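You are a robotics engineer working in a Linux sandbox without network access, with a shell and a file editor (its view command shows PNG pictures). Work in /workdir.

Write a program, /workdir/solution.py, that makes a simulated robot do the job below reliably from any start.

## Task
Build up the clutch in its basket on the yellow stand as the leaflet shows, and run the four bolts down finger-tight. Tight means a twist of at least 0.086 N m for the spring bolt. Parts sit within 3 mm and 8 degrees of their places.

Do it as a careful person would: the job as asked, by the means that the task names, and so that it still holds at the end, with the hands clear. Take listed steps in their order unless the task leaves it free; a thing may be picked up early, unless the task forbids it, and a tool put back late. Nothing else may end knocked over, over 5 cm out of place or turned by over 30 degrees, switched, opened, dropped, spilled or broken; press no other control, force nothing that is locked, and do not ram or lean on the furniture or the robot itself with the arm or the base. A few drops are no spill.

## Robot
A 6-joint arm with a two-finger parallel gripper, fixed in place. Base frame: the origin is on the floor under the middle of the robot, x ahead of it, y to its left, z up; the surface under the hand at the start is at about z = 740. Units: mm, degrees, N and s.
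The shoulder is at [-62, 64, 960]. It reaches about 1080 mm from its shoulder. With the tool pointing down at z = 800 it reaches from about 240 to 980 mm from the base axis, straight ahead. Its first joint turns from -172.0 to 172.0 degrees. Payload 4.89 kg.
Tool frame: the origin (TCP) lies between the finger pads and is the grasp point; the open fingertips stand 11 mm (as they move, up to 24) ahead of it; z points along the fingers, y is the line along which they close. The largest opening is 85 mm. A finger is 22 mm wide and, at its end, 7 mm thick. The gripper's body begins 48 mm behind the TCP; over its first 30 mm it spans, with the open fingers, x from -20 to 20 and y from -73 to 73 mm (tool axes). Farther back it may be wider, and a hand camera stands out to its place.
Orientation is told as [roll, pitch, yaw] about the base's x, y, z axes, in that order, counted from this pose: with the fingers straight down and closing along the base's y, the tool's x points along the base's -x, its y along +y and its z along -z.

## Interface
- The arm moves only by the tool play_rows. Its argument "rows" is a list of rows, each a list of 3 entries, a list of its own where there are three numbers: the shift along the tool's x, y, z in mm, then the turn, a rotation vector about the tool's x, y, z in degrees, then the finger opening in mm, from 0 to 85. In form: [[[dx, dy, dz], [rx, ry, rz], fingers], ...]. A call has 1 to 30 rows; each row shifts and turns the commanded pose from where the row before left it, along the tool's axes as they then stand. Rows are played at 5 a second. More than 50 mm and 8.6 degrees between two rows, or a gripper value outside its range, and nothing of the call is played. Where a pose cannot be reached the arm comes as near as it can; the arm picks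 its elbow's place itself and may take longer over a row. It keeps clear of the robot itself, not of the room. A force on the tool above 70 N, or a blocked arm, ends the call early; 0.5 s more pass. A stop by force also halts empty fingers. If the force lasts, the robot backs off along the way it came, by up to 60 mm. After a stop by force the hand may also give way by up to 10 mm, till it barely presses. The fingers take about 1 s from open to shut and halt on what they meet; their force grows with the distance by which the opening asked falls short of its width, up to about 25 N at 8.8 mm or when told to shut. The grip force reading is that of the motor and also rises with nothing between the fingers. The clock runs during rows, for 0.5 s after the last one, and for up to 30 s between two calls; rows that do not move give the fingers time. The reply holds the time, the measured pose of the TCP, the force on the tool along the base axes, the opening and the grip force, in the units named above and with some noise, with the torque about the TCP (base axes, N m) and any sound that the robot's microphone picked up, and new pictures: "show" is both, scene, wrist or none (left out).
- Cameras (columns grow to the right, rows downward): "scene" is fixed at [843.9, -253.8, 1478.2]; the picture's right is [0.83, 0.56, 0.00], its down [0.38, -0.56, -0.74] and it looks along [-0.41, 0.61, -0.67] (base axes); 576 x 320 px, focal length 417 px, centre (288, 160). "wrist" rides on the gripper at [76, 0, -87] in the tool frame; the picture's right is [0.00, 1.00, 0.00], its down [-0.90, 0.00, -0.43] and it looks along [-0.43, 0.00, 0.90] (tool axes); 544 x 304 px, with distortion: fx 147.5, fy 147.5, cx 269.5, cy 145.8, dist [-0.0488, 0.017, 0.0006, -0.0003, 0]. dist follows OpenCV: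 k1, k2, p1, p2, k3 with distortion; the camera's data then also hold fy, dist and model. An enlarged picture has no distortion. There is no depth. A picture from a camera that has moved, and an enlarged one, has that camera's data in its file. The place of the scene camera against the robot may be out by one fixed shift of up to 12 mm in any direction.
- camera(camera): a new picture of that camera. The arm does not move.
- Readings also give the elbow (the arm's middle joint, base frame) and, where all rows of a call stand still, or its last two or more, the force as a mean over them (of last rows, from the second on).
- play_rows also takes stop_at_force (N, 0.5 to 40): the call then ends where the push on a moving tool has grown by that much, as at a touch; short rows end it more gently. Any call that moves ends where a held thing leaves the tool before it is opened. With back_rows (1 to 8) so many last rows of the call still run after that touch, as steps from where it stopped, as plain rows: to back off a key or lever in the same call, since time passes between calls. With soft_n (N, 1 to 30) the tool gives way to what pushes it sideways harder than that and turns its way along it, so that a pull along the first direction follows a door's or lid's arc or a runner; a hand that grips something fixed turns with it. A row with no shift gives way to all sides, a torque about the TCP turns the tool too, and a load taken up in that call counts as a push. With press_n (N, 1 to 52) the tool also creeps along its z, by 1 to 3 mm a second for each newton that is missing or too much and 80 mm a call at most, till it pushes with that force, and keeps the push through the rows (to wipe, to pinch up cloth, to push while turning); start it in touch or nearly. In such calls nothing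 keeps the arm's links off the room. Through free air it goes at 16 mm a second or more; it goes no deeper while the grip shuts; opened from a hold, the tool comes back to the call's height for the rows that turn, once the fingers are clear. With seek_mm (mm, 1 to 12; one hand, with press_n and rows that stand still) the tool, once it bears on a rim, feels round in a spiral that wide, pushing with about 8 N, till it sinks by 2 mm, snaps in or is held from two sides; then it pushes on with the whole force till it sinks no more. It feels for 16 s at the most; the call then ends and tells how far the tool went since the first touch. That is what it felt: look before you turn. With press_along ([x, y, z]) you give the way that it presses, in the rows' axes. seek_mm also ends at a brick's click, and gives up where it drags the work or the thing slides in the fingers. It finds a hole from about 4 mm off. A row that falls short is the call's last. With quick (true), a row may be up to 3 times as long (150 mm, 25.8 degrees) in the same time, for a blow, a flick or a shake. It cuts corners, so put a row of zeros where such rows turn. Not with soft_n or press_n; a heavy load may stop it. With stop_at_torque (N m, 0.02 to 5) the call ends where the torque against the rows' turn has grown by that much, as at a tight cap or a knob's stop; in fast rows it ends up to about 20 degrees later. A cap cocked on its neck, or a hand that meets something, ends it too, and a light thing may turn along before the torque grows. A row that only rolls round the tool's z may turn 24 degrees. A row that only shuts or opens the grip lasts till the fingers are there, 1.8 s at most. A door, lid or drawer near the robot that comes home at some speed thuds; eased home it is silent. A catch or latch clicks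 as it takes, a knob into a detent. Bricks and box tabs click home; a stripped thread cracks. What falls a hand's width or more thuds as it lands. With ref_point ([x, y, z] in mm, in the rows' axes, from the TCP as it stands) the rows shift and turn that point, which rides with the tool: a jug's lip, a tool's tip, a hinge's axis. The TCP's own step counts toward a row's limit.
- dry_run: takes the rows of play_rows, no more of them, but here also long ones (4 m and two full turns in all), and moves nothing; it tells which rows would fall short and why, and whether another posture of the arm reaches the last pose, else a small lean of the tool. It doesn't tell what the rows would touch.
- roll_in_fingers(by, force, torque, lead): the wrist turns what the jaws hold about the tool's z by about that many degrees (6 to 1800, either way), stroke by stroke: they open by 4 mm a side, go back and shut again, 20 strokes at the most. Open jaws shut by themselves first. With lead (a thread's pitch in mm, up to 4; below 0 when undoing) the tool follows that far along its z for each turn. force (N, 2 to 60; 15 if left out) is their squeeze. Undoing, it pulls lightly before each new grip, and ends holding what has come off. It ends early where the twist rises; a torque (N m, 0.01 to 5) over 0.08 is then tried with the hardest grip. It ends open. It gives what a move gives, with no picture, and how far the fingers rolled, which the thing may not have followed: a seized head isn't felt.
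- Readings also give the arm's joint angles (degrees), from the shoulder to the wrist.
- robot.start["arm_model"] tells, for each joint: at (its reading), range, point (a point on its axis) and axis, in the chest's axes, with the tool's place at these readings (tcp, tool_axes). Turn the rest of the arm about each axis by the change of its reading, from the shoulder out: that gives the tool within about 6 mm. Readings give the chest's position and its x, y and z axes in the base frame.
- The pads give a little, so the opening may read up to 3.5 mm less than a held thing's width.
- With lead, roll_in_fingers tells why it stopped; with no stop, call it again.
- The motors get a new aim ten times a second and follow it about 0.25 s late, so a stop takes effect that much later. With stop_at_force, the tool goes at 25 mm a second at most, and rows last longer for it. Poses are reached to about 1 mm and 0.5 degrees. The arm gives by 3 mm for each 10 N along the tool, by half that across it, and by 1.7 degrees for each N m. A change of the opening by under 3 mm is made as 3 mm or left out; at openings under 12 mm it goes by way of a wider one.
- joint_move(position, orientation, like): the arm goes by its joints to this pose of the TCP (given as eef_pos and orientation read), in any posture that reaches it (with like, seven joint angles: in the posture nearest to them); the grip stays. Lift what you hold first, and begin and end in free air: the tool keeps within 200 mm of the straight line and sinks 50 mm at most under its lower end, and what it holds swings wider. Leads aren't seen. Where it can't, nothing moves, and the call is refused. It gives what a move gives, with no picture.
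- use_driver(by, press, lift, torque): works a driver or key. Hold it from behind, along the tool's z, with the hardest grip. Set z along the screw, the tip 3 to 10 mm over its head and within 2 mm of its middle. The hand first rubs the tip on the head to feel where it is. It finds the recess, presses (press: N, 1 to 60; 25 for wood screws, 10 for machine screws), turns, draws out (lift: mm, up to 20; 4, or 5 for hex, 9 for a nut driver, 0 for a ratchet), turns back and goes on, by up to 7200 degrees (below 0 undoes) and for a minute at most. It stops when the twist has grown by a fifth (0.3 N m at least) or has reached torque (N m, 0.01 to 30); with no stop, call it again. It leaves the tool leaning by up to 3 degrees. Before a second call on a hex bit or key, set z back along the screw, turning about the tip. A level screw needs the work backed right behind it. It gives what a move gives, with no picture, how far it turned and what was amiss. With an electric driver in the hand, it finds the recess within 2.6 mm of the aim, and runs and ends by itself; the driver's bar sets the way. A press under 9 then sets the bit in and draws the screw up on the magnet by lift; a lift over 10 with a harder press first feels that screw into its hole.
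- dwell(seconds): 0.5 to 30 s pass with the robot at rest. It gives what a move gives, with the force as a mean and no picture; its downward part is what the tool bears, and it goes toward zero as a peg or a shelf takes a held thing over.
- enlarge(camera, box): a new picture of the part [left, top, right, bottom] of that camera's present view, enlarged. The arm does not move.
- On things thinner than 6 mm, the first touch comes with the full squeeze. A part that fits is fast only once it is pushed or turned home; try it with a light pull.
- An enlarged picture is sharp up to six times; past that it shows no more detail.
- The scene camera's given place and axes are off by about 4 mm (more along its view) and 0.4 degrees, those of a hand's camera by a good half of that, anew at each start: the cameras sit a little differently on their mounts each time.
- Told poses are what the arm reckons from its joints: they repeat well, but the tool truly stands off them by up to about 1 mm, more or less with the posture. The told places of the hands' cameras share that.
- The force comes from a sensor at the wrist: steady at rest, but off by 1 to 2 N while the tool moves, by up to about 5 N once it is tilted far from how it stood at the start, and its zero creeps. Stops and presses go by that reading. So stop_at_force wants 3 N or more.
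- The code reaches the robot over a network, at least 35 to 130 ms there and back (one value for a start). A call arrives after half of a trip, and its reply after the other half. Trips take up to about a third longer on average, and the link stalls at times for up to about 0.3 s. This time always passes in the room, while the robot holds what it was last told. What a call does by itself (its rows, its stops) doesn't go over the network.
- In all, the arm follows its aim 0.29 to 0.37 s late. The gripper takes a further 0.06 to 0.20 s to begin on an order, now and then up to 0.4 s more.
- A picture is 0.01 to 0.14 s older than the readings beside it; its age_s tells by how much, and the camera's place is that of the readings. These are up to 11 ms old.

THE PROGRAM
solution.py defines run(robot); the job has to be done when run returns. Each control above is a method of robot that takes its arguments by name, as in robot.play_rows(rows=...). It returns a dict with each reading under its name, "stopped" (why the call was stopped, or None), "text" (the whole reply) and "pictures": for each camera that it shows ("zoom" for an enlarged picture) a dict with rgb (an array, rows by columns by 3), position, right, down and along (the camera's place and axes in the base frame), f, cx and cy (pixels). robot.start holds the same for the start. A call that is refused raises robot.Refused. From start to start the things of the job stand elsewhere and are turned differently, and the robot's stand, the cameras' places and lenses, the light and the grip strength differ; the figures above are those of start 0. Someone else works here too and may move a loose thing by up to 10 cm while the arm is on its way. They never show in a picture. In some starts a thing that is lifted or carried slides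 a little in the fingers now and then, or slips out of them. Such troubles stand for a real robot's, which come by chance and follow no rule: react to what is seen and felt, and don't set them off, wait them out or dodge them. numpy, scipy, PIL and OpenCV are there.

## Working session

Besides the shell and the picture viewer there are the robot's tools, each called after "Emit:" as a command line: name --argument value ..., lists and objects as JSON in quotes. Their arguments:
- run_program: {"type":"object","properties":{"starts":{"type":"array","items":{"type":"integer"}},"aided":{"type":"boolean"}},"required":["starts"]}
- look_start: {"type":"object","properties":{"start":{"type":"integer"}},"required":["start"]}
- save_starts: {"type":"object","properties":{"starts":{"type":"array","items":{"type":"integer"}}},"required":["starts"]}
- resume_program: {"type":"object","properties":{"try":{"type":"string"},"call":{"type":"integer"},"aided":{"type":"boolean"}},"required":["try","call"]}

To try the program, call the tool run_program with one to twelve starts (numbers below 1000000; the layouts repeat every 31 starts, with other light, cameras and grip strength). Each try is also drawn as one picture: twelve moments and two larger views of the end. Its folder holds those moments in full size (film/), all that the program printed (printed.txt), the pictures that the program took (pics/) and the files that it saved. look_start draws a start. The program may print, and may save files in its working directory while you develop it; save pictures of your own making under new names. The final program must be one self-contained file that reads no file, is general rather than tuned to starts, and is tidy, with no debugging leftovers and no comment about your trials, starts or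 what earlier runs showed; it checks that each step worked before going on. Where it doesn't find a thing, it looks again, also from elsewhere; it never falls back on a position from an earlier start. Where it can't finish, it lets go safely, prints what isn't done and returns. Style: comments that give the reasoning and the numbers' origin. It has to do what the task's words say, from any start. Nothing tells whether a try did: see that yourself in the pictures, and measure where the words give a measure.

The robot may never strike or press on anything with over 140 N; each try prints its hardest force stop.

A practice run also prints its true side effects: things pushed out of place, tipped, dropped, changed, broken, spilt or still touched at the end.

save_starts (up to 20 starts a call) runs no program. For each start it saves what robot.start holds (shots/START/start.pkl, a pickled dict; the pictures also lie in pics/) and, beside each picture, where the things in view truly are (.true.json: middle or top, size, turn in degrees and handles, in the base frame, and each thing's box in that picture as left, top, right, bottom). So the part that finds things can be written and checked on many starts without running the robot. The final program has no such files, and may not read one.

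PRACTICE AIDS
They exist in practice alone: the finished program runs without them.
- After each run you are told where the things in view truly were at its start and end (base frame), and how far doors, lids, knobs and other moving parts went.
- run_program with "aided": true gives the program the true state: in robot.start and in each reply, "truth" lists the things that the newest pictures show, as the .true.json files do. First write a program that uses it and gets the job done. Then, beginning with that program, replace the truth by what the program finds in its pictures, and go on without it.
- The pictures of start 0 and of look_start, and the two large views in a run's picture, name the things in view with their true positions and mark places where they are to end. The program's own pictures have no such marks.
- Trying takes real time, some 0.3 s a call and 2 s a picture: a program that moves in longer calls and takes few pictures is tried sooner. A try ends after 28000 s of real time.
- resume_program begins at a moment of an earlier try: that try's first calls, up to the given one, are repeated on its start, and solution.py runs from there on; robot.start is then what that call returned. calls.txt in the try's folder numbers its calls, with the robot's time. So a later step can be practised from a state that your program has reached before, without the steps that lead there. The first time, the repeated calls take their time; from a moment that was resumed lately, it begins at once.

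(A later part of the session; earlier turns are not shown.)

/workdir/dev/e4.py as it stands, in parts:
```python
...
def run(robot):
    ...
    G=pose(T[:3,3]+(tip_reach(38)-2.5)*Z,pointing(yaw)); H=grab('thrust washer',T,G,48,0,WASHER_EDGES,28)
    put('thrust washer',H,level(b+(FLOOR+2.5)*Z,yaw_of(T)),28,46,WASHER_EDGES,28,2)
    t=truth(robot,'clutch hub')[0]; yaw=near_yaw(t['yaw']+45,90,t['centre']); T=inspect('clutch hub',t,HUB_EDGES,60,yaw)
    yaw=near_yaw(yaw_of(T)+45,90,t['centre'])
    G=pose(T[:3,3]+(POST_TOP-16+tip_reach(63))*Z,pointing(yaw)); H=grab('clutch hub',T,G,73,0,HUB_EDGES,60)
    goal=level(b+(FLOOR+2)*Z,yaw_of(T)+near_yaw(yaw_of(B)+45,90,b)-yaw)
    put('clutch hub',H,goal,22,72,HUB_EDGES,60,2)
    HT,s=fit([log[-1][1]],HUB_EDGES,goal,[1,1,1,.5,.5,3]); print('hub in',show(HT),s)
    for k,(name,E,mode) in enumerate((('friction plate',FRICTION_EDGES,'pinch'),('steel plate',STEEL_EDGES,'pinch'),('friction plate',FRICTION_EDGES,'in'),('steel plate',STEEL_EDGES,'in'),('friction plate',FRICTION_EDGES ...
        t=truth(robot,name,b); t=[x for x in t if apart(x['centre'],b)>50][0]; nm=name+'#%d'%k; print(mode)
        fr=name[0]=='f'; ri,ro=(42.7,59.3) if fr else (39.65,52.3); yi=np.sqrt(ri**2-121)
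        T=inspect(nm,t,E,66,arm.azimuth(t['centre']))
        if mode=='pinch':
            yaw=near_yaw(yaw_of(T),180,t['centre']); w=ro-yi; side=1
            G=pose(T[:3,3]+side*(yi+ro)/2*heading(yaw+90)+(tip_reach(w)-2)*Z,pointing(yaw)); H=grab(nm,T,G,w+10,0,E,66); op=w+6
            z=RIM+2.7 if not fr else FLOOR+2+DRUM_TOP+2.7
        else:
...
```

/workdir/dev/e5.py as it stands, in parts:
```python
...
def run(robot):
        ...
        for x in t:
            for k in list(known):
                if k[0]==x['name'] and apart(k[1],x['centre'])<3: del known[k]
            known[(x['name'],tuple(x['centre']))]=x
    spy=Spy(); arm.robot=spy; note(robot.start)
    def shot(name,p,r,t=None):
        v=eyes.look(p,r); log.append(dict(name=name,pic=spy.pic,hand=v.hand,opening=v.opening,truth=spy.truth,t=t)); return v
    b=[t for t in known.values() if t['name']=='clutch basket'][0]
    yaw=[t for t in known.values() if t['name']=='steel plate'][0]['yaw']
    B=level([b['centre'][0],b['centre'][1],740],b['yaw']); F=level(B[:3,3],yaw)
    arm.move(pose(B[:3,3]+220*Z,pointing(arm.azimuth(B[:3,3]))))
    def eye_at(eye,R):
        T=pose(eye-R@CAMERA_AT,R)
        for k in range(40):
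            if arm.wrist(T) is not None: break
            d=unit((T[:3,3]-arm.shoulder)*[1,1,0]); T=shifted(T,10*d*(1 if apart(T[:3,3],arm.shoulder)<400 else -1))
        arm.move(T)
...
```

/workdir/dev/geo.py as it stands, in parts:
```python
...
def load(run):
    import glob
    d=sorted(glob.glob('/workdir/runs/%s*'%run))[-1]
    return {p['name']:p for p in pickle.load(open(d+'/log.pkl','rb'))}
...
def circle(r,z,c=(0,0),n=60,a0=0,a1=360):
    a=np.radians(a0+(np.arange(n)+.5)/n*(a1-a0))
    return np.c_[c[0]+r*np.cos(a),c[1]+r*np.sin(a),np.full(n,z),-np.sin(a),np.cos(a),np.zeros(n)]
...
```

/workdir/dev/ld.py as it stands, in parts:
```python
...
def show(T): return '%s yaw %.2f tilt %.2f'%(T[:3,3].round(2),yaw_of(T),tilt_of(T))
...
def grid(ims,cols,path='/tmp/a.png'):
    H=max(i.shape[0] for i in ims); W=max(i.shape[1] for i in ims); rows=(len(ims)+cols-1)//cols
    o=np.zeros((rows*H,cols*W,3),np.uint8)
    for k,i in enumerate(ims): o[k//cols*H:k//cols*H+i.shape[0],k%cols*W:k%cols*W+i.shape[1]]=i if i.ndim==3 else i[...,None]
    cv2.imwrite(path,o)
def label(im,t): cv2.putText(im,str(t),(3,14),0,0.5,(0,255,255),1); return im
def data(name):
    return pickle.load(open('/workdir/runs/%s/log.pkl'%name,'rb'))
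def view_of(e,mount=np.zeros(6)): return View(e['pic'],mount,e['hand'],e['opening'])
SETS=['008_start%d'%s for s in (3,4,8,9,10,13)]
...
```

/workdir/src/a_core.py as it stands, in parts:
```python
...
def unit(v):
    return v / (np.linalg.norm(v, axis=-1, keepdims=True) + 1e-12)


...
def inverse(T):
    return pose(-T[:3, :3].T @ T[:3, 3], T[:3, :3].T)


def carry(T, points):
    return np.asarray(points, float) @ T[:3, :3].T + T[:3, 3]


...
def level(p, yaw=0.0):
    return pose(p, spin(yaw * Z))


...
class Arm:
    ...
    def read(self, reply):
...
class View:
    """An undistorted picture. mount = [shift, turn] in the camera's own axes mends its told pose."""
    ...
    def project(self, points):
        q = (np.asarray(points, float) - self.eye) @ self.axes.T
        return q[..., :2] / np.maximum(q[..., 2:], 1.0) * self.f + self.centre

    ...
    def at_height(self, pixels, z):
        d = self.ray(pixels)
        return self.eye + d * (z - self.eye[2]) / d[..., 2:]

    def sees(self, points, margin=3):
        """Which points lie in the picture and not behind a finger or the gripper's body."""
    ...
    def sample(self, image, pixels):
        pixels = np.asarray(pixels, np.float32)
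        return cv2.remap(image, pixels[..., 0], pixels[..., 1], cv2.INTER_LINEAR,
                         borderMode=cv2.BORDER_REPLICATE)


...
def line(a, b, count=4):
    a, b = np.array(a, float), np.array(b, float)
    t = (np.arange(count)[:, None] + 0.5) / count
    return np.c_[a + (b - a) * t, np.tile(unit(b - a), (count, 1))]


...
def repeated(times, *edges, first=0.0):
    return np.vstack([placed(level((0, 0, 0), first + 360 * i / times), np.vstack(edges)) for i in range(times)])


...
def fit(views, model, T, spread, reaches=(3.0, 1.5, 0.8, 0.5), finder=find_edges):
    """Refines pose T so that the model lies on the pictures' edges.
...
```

View /tmp/a.png

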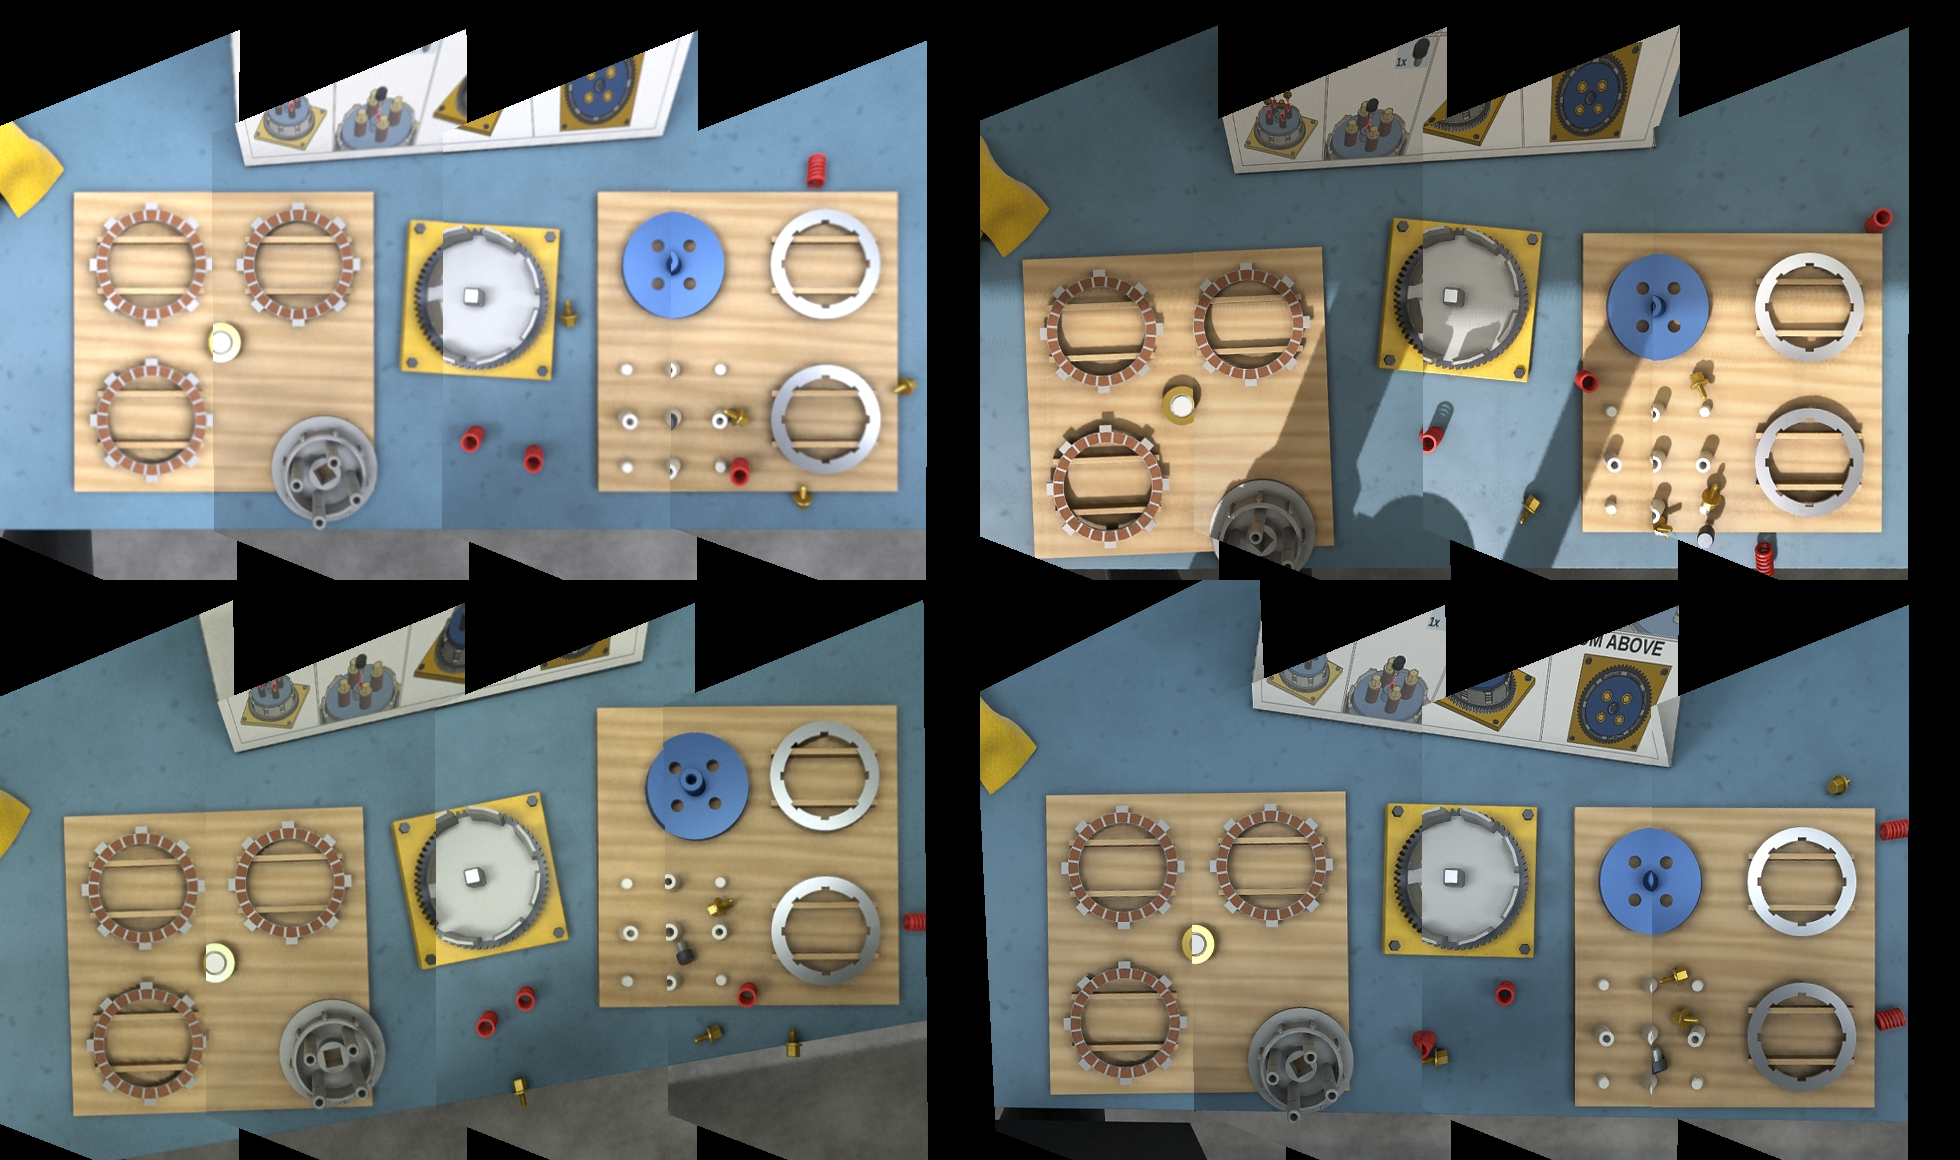

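```bash
cd /workdir && cat > /tmp/m.py <<'E'
exec(open('/workdir/dev/ld.py').read())
C=pickle.load(open('/workdir/dev/cal.pkl','rb'))
E=repeated(4,line([150,-145,9],[150,145,9],40)); acc=[[],[]]
for s in SETS:
    d=data(s); m,B,w=C[s]; V=[view_of(e,m) for e in d['log'] if e['name'][:3]=='sur']
    for k,n in enumerate(('friction plate','steel plate')):
        ts=[t for t in d['known'] if t['name']==n]; yaw=ts[0]['yaw']; c=np.mean([t['centre'] for t in ts],0); c[2]=B[2,3]
        T=level(c,yaw); T=level(carry(T,[-75,0,0] if k else [25,-25,0]),yaw)
        T,sh=fit(V,E,T,[9,9,.01,.01,.01,3],(8,4,2,1.5)); print(s,show(T),round(sh,2),[carry(inverse(T),t['centre'])[:2].round(1) for t in d['known'] if t['name']==n or (k==0 and 'wash' in t['name'])],carry(inverse(level(B[:3,3],yaw)),T[:3,3]))
        # appearance at z=17 and z=25
        gx,gy=np.meshgrid(np.arange(-160,160,.5),np.arange(160,-160,-.5)); P=carry(T,np.dstack([gx,gy,gx*0+17]))
        o=np.zeros(P.shape,np.float32); best=np.full(gx.shape,1e9)
        for v in V:
            dist=np.linalg.norm(P-v.eye,axis=2); ok=v.sees(P,0)&(dist<best); o[ok]=v.sample(v.rgb,v.project(P))[ok]; best[ok]=dist[ok]
        acc[k].append(o)
ims=[np.median(a,0)[:,:,::-1].astype(np.uint8).copy() for a in acc]
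for im in ims:
    for x in range(-150,151,25):
        for y in range(-150,151,25): cv2.circle(im,(int((x+160)*2),int((160-y)*2)),1,(255,0,0),-1)
im=cv2.imread('/workdir/runs/007_start1/film/04_70s.png'); print(im.shape)
grid(ims+[cv2.imread(f) for f in sorted(glob.glob('/workdir/runs/007_start1/film/*'))[2:6:2]],2,'/tmp/a.png')
E
python3 /tmp/m.py
```

```text
008_start3 [-129.43  422.5   740.65] yaw 45.06 tilt 0.00 0.9 [array([0.7, 0. ]), array([-74.4, -74.8]), array([-74.2,  75.1]), array([75.7, 74.9])] [-256.47  -41.44   -0.  ]
008_start3 [240.82 793.09 740.65] yaw 45.06 tilt 0.00 0.99 [array([ 75.6, -75.9]), array([75.8, 74. ])] [267.39 -41.21  -0.  ]
008_start4 [315.5 420.3 740.4] yaw -42.58 tilt 0.00 0.96 [array([ 1.3, -0.6]), array([-74.1, -75.3]), array([-73.4,  74.7]), array([75.9, 74.8])] [-285.55  -92.68   -0.  ]
008_start4 [721.63  42.47 740.4 ] yaw -45.08 tilt 0.00 0.96 [array([ 77.1, -74.9]), array([76.9, 75. ])] [272.21 -82.58  -0.  ]
008_start8 [-123.69  415.26  739.57] yaw 36.91 tilt 0.00 0.97 [array([1.6, 1. ]), array([-73.5, -74. ]), array([-73.3,  76. ]), array([76.7, 75.9])] [-264.73  -71.86   -0.  ]
008_start8 [249.76 805.42 739.57] yaw 35.48 tilt 0.00 0.98 [array([ 77., -75.]), array([76.9, 74.8])] [267.64  24.35  -0.  ]
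008_start9 [163.46 319.67 738.76] yaw 1.78 tilt 0.00 0.92 [array([-0.5,  0.3]), array([-75.8, -74.3]), array([-75.2,  74.7]), array([74.9, 75. ])] [-263.44  -58.11   -0.  ]
008_start9 [690.48 314.6  738.76] yaw 0.92 tilt 0.00 1.0 [array([ 75.3, -75.8]), array([75.7, 74.2])] [264.46 -76.97  -0.  ]
008_start10 [ 78.65 480.11 739.64] yaw 0.26 tilt 0.00 0.9 [array([-0.7, -0.1]), array([-76. , -75.8]), array([-75.3,  74.2]), array([74.7, 74.6])] [-277.15  -55.98   -0.  ]
008_start10 [632.18 490.14 739.64] yaw 0.09 tilt 0.00 0.99 [array([ 74.7, -75.3]), array([74.9, 74.7])] [276.38 -45.95  -0.  ]
008_start13 [-128.32  424.17  740.01] yaw 45.06 tilt 0.00 0.96 [array([-1.3, -0.3]), array([-76.3, -75.2]), array([-76.2,  74.7]), array([73.7, 74.5])] [-264.02  -96.68   -0.  ]
008_start13 [248.31 799.41 740.01] yaw 40.65 tilt 0.00 1.0 [array([ 74.1, -76. ]), array([74.7, 73.7])] [273.79 -78.76  -0.  ]
(400, 640, 3)
```

View /tmp/a.png

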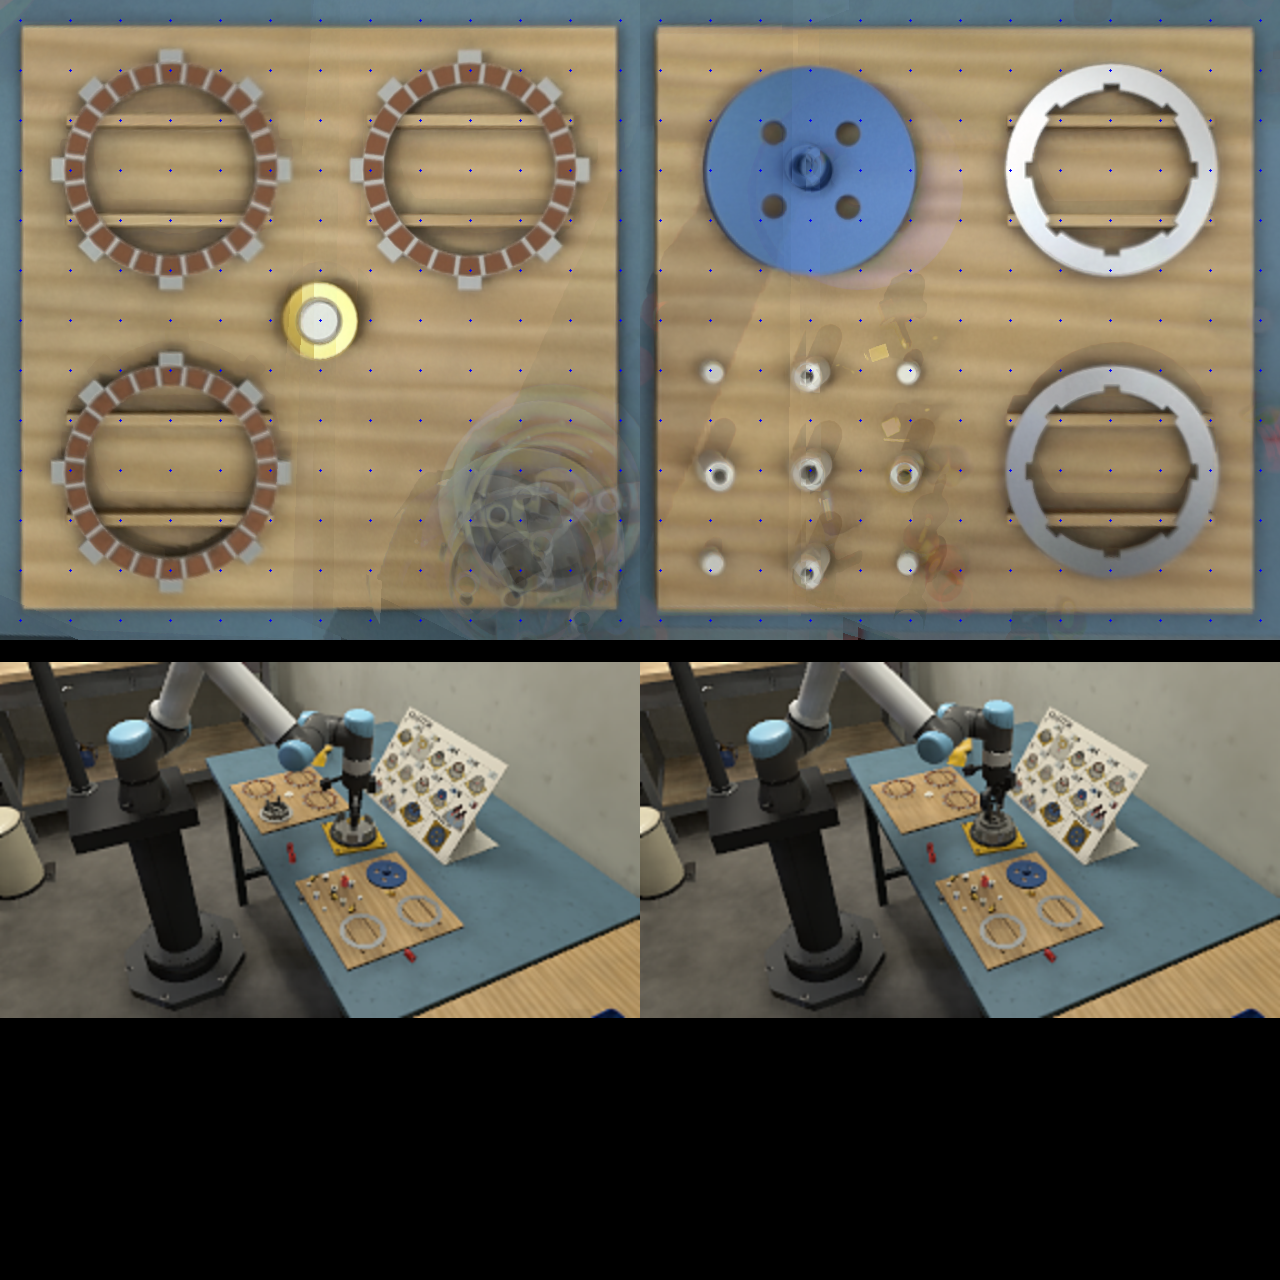

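```bash
cd /workdir && cat > /tmp/m.py <<'E'
exec(open('/workdir/dev/ld.py').read())
ims=[]
for s in (1,3,8,10,13,17):
    st=pickle.load(open('/workdir/shots/%d/start.pkl'%s,'rb')); v=View(st['pictures']['scene'])
    gx,gy=np.meshgrid(np.arange(-300,300,1.5),np.arange(300,-300,-1.5)); P=np.dstack([gx,gy,gx*0+797])
    im=(255*(v.sample(v.rgb,v.project(P))[:,:,::-1]/255.)**.5).astype(np.uint8).copy()
    for x in range(-300,301,100):
        for y in range(-300,301,100): cv2.circle(im,(int((x+300)/1.5),int((300-y)/1.5)),2,(0,0,255),-1)
    ims.append(label(im,s)); print(s,st['arm_model']['point'][0],st['chest position'],st['eef_pos'],st['orientation'],st['joint angles'])
grid(ims,3)
# leaflet corners in start 0 and 3 and 13
for s,c in ((0,[(272,97),(383,169),(441,51),(305,3)]),(3,[(347,102),(406,183),(490,87),(400,23)]),(13,[(348,117),(421,198),(507,108),(401,31)])):
    st=pickle.load(open('/workdir/shots/%d/start.pkl'%s,'rb')); v=View(st['pictures']['scene']); c=np.array(c,float)
    a,b=v.at_height(c[:2],740); u=unit(b-a); n=np.cross(Z,u)
    f=lambda x:(v.project(np.array([b,a])+x[0]*n+x[1]*Z)-c[2:]).ravel()
    r=least_squares(f,[100,250]); print(s,np.linalg.norm(b-a),r.x,r.fun)
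E
python3 /tmp/m.py
```

```text
1 [60.0, 0.0, 0.0] [0.0, -0.0, 960.0] [282.1, 326.7, 1004.5] [0.0, 0.0, -0.1] [35.9, -13.5, 0.0, 122.3, 108.8, 90.0, 36.0]
3 [60.0, 0.0, 0.0] [-0.0, -0.0, 960.1] [188.5, 494.2, 1089.5] [0.0, 0.0, 0.0] [60.2, 0.6, 0.0, 97.3, 97.9, 90.0, 60.2]
8 [60.0, 0.0, 0.0] [0.0, -0.2, 960.0] [-131.3, 444.0, 1089.5] [0.0, 0.0, 0.0] [97.2, -3.3, 0.0, 101.0, 97.8, 90.0, 97.2]
10 [60.0, 0.0, 0.0] [0.1, 0.2, 959.9] [365.6, 261.9, 1067.0] [0.0, 0.0, 0.0] [21.1, -14.7, 0.0, 113.8, 99.1, 90.0, 21.2]
13 [60.0, 0.0, 0.0] [0.0, 0.1, 960.2] [132.9, 454.3, 1016.8] [0.0, 0.0, 0.0] [64.0, -4.2, 0.0, 112.8, 108.6, 90.0, 64.0]
17 [60.0, 0.0, 0.0] [0.0, -0.1, 960.0] [-94.2, 542.9, 1083.1] [0.1, 0.0, 0.0] [92.1, 8.1, 0.0, 90.1, 98.3, 90.0, 92.1]
0 440.21337233603884 [139.05 273.16] [-1.17  3.49  1.58 -4.3 ]
3 427.5400466575157 [146.86 266.46] [ 0.21  0.23 -0.26 -0.23]
13 417.7209869964694 [155.24 240.34] [-1.5  -7.25  1.3   8.63]
```

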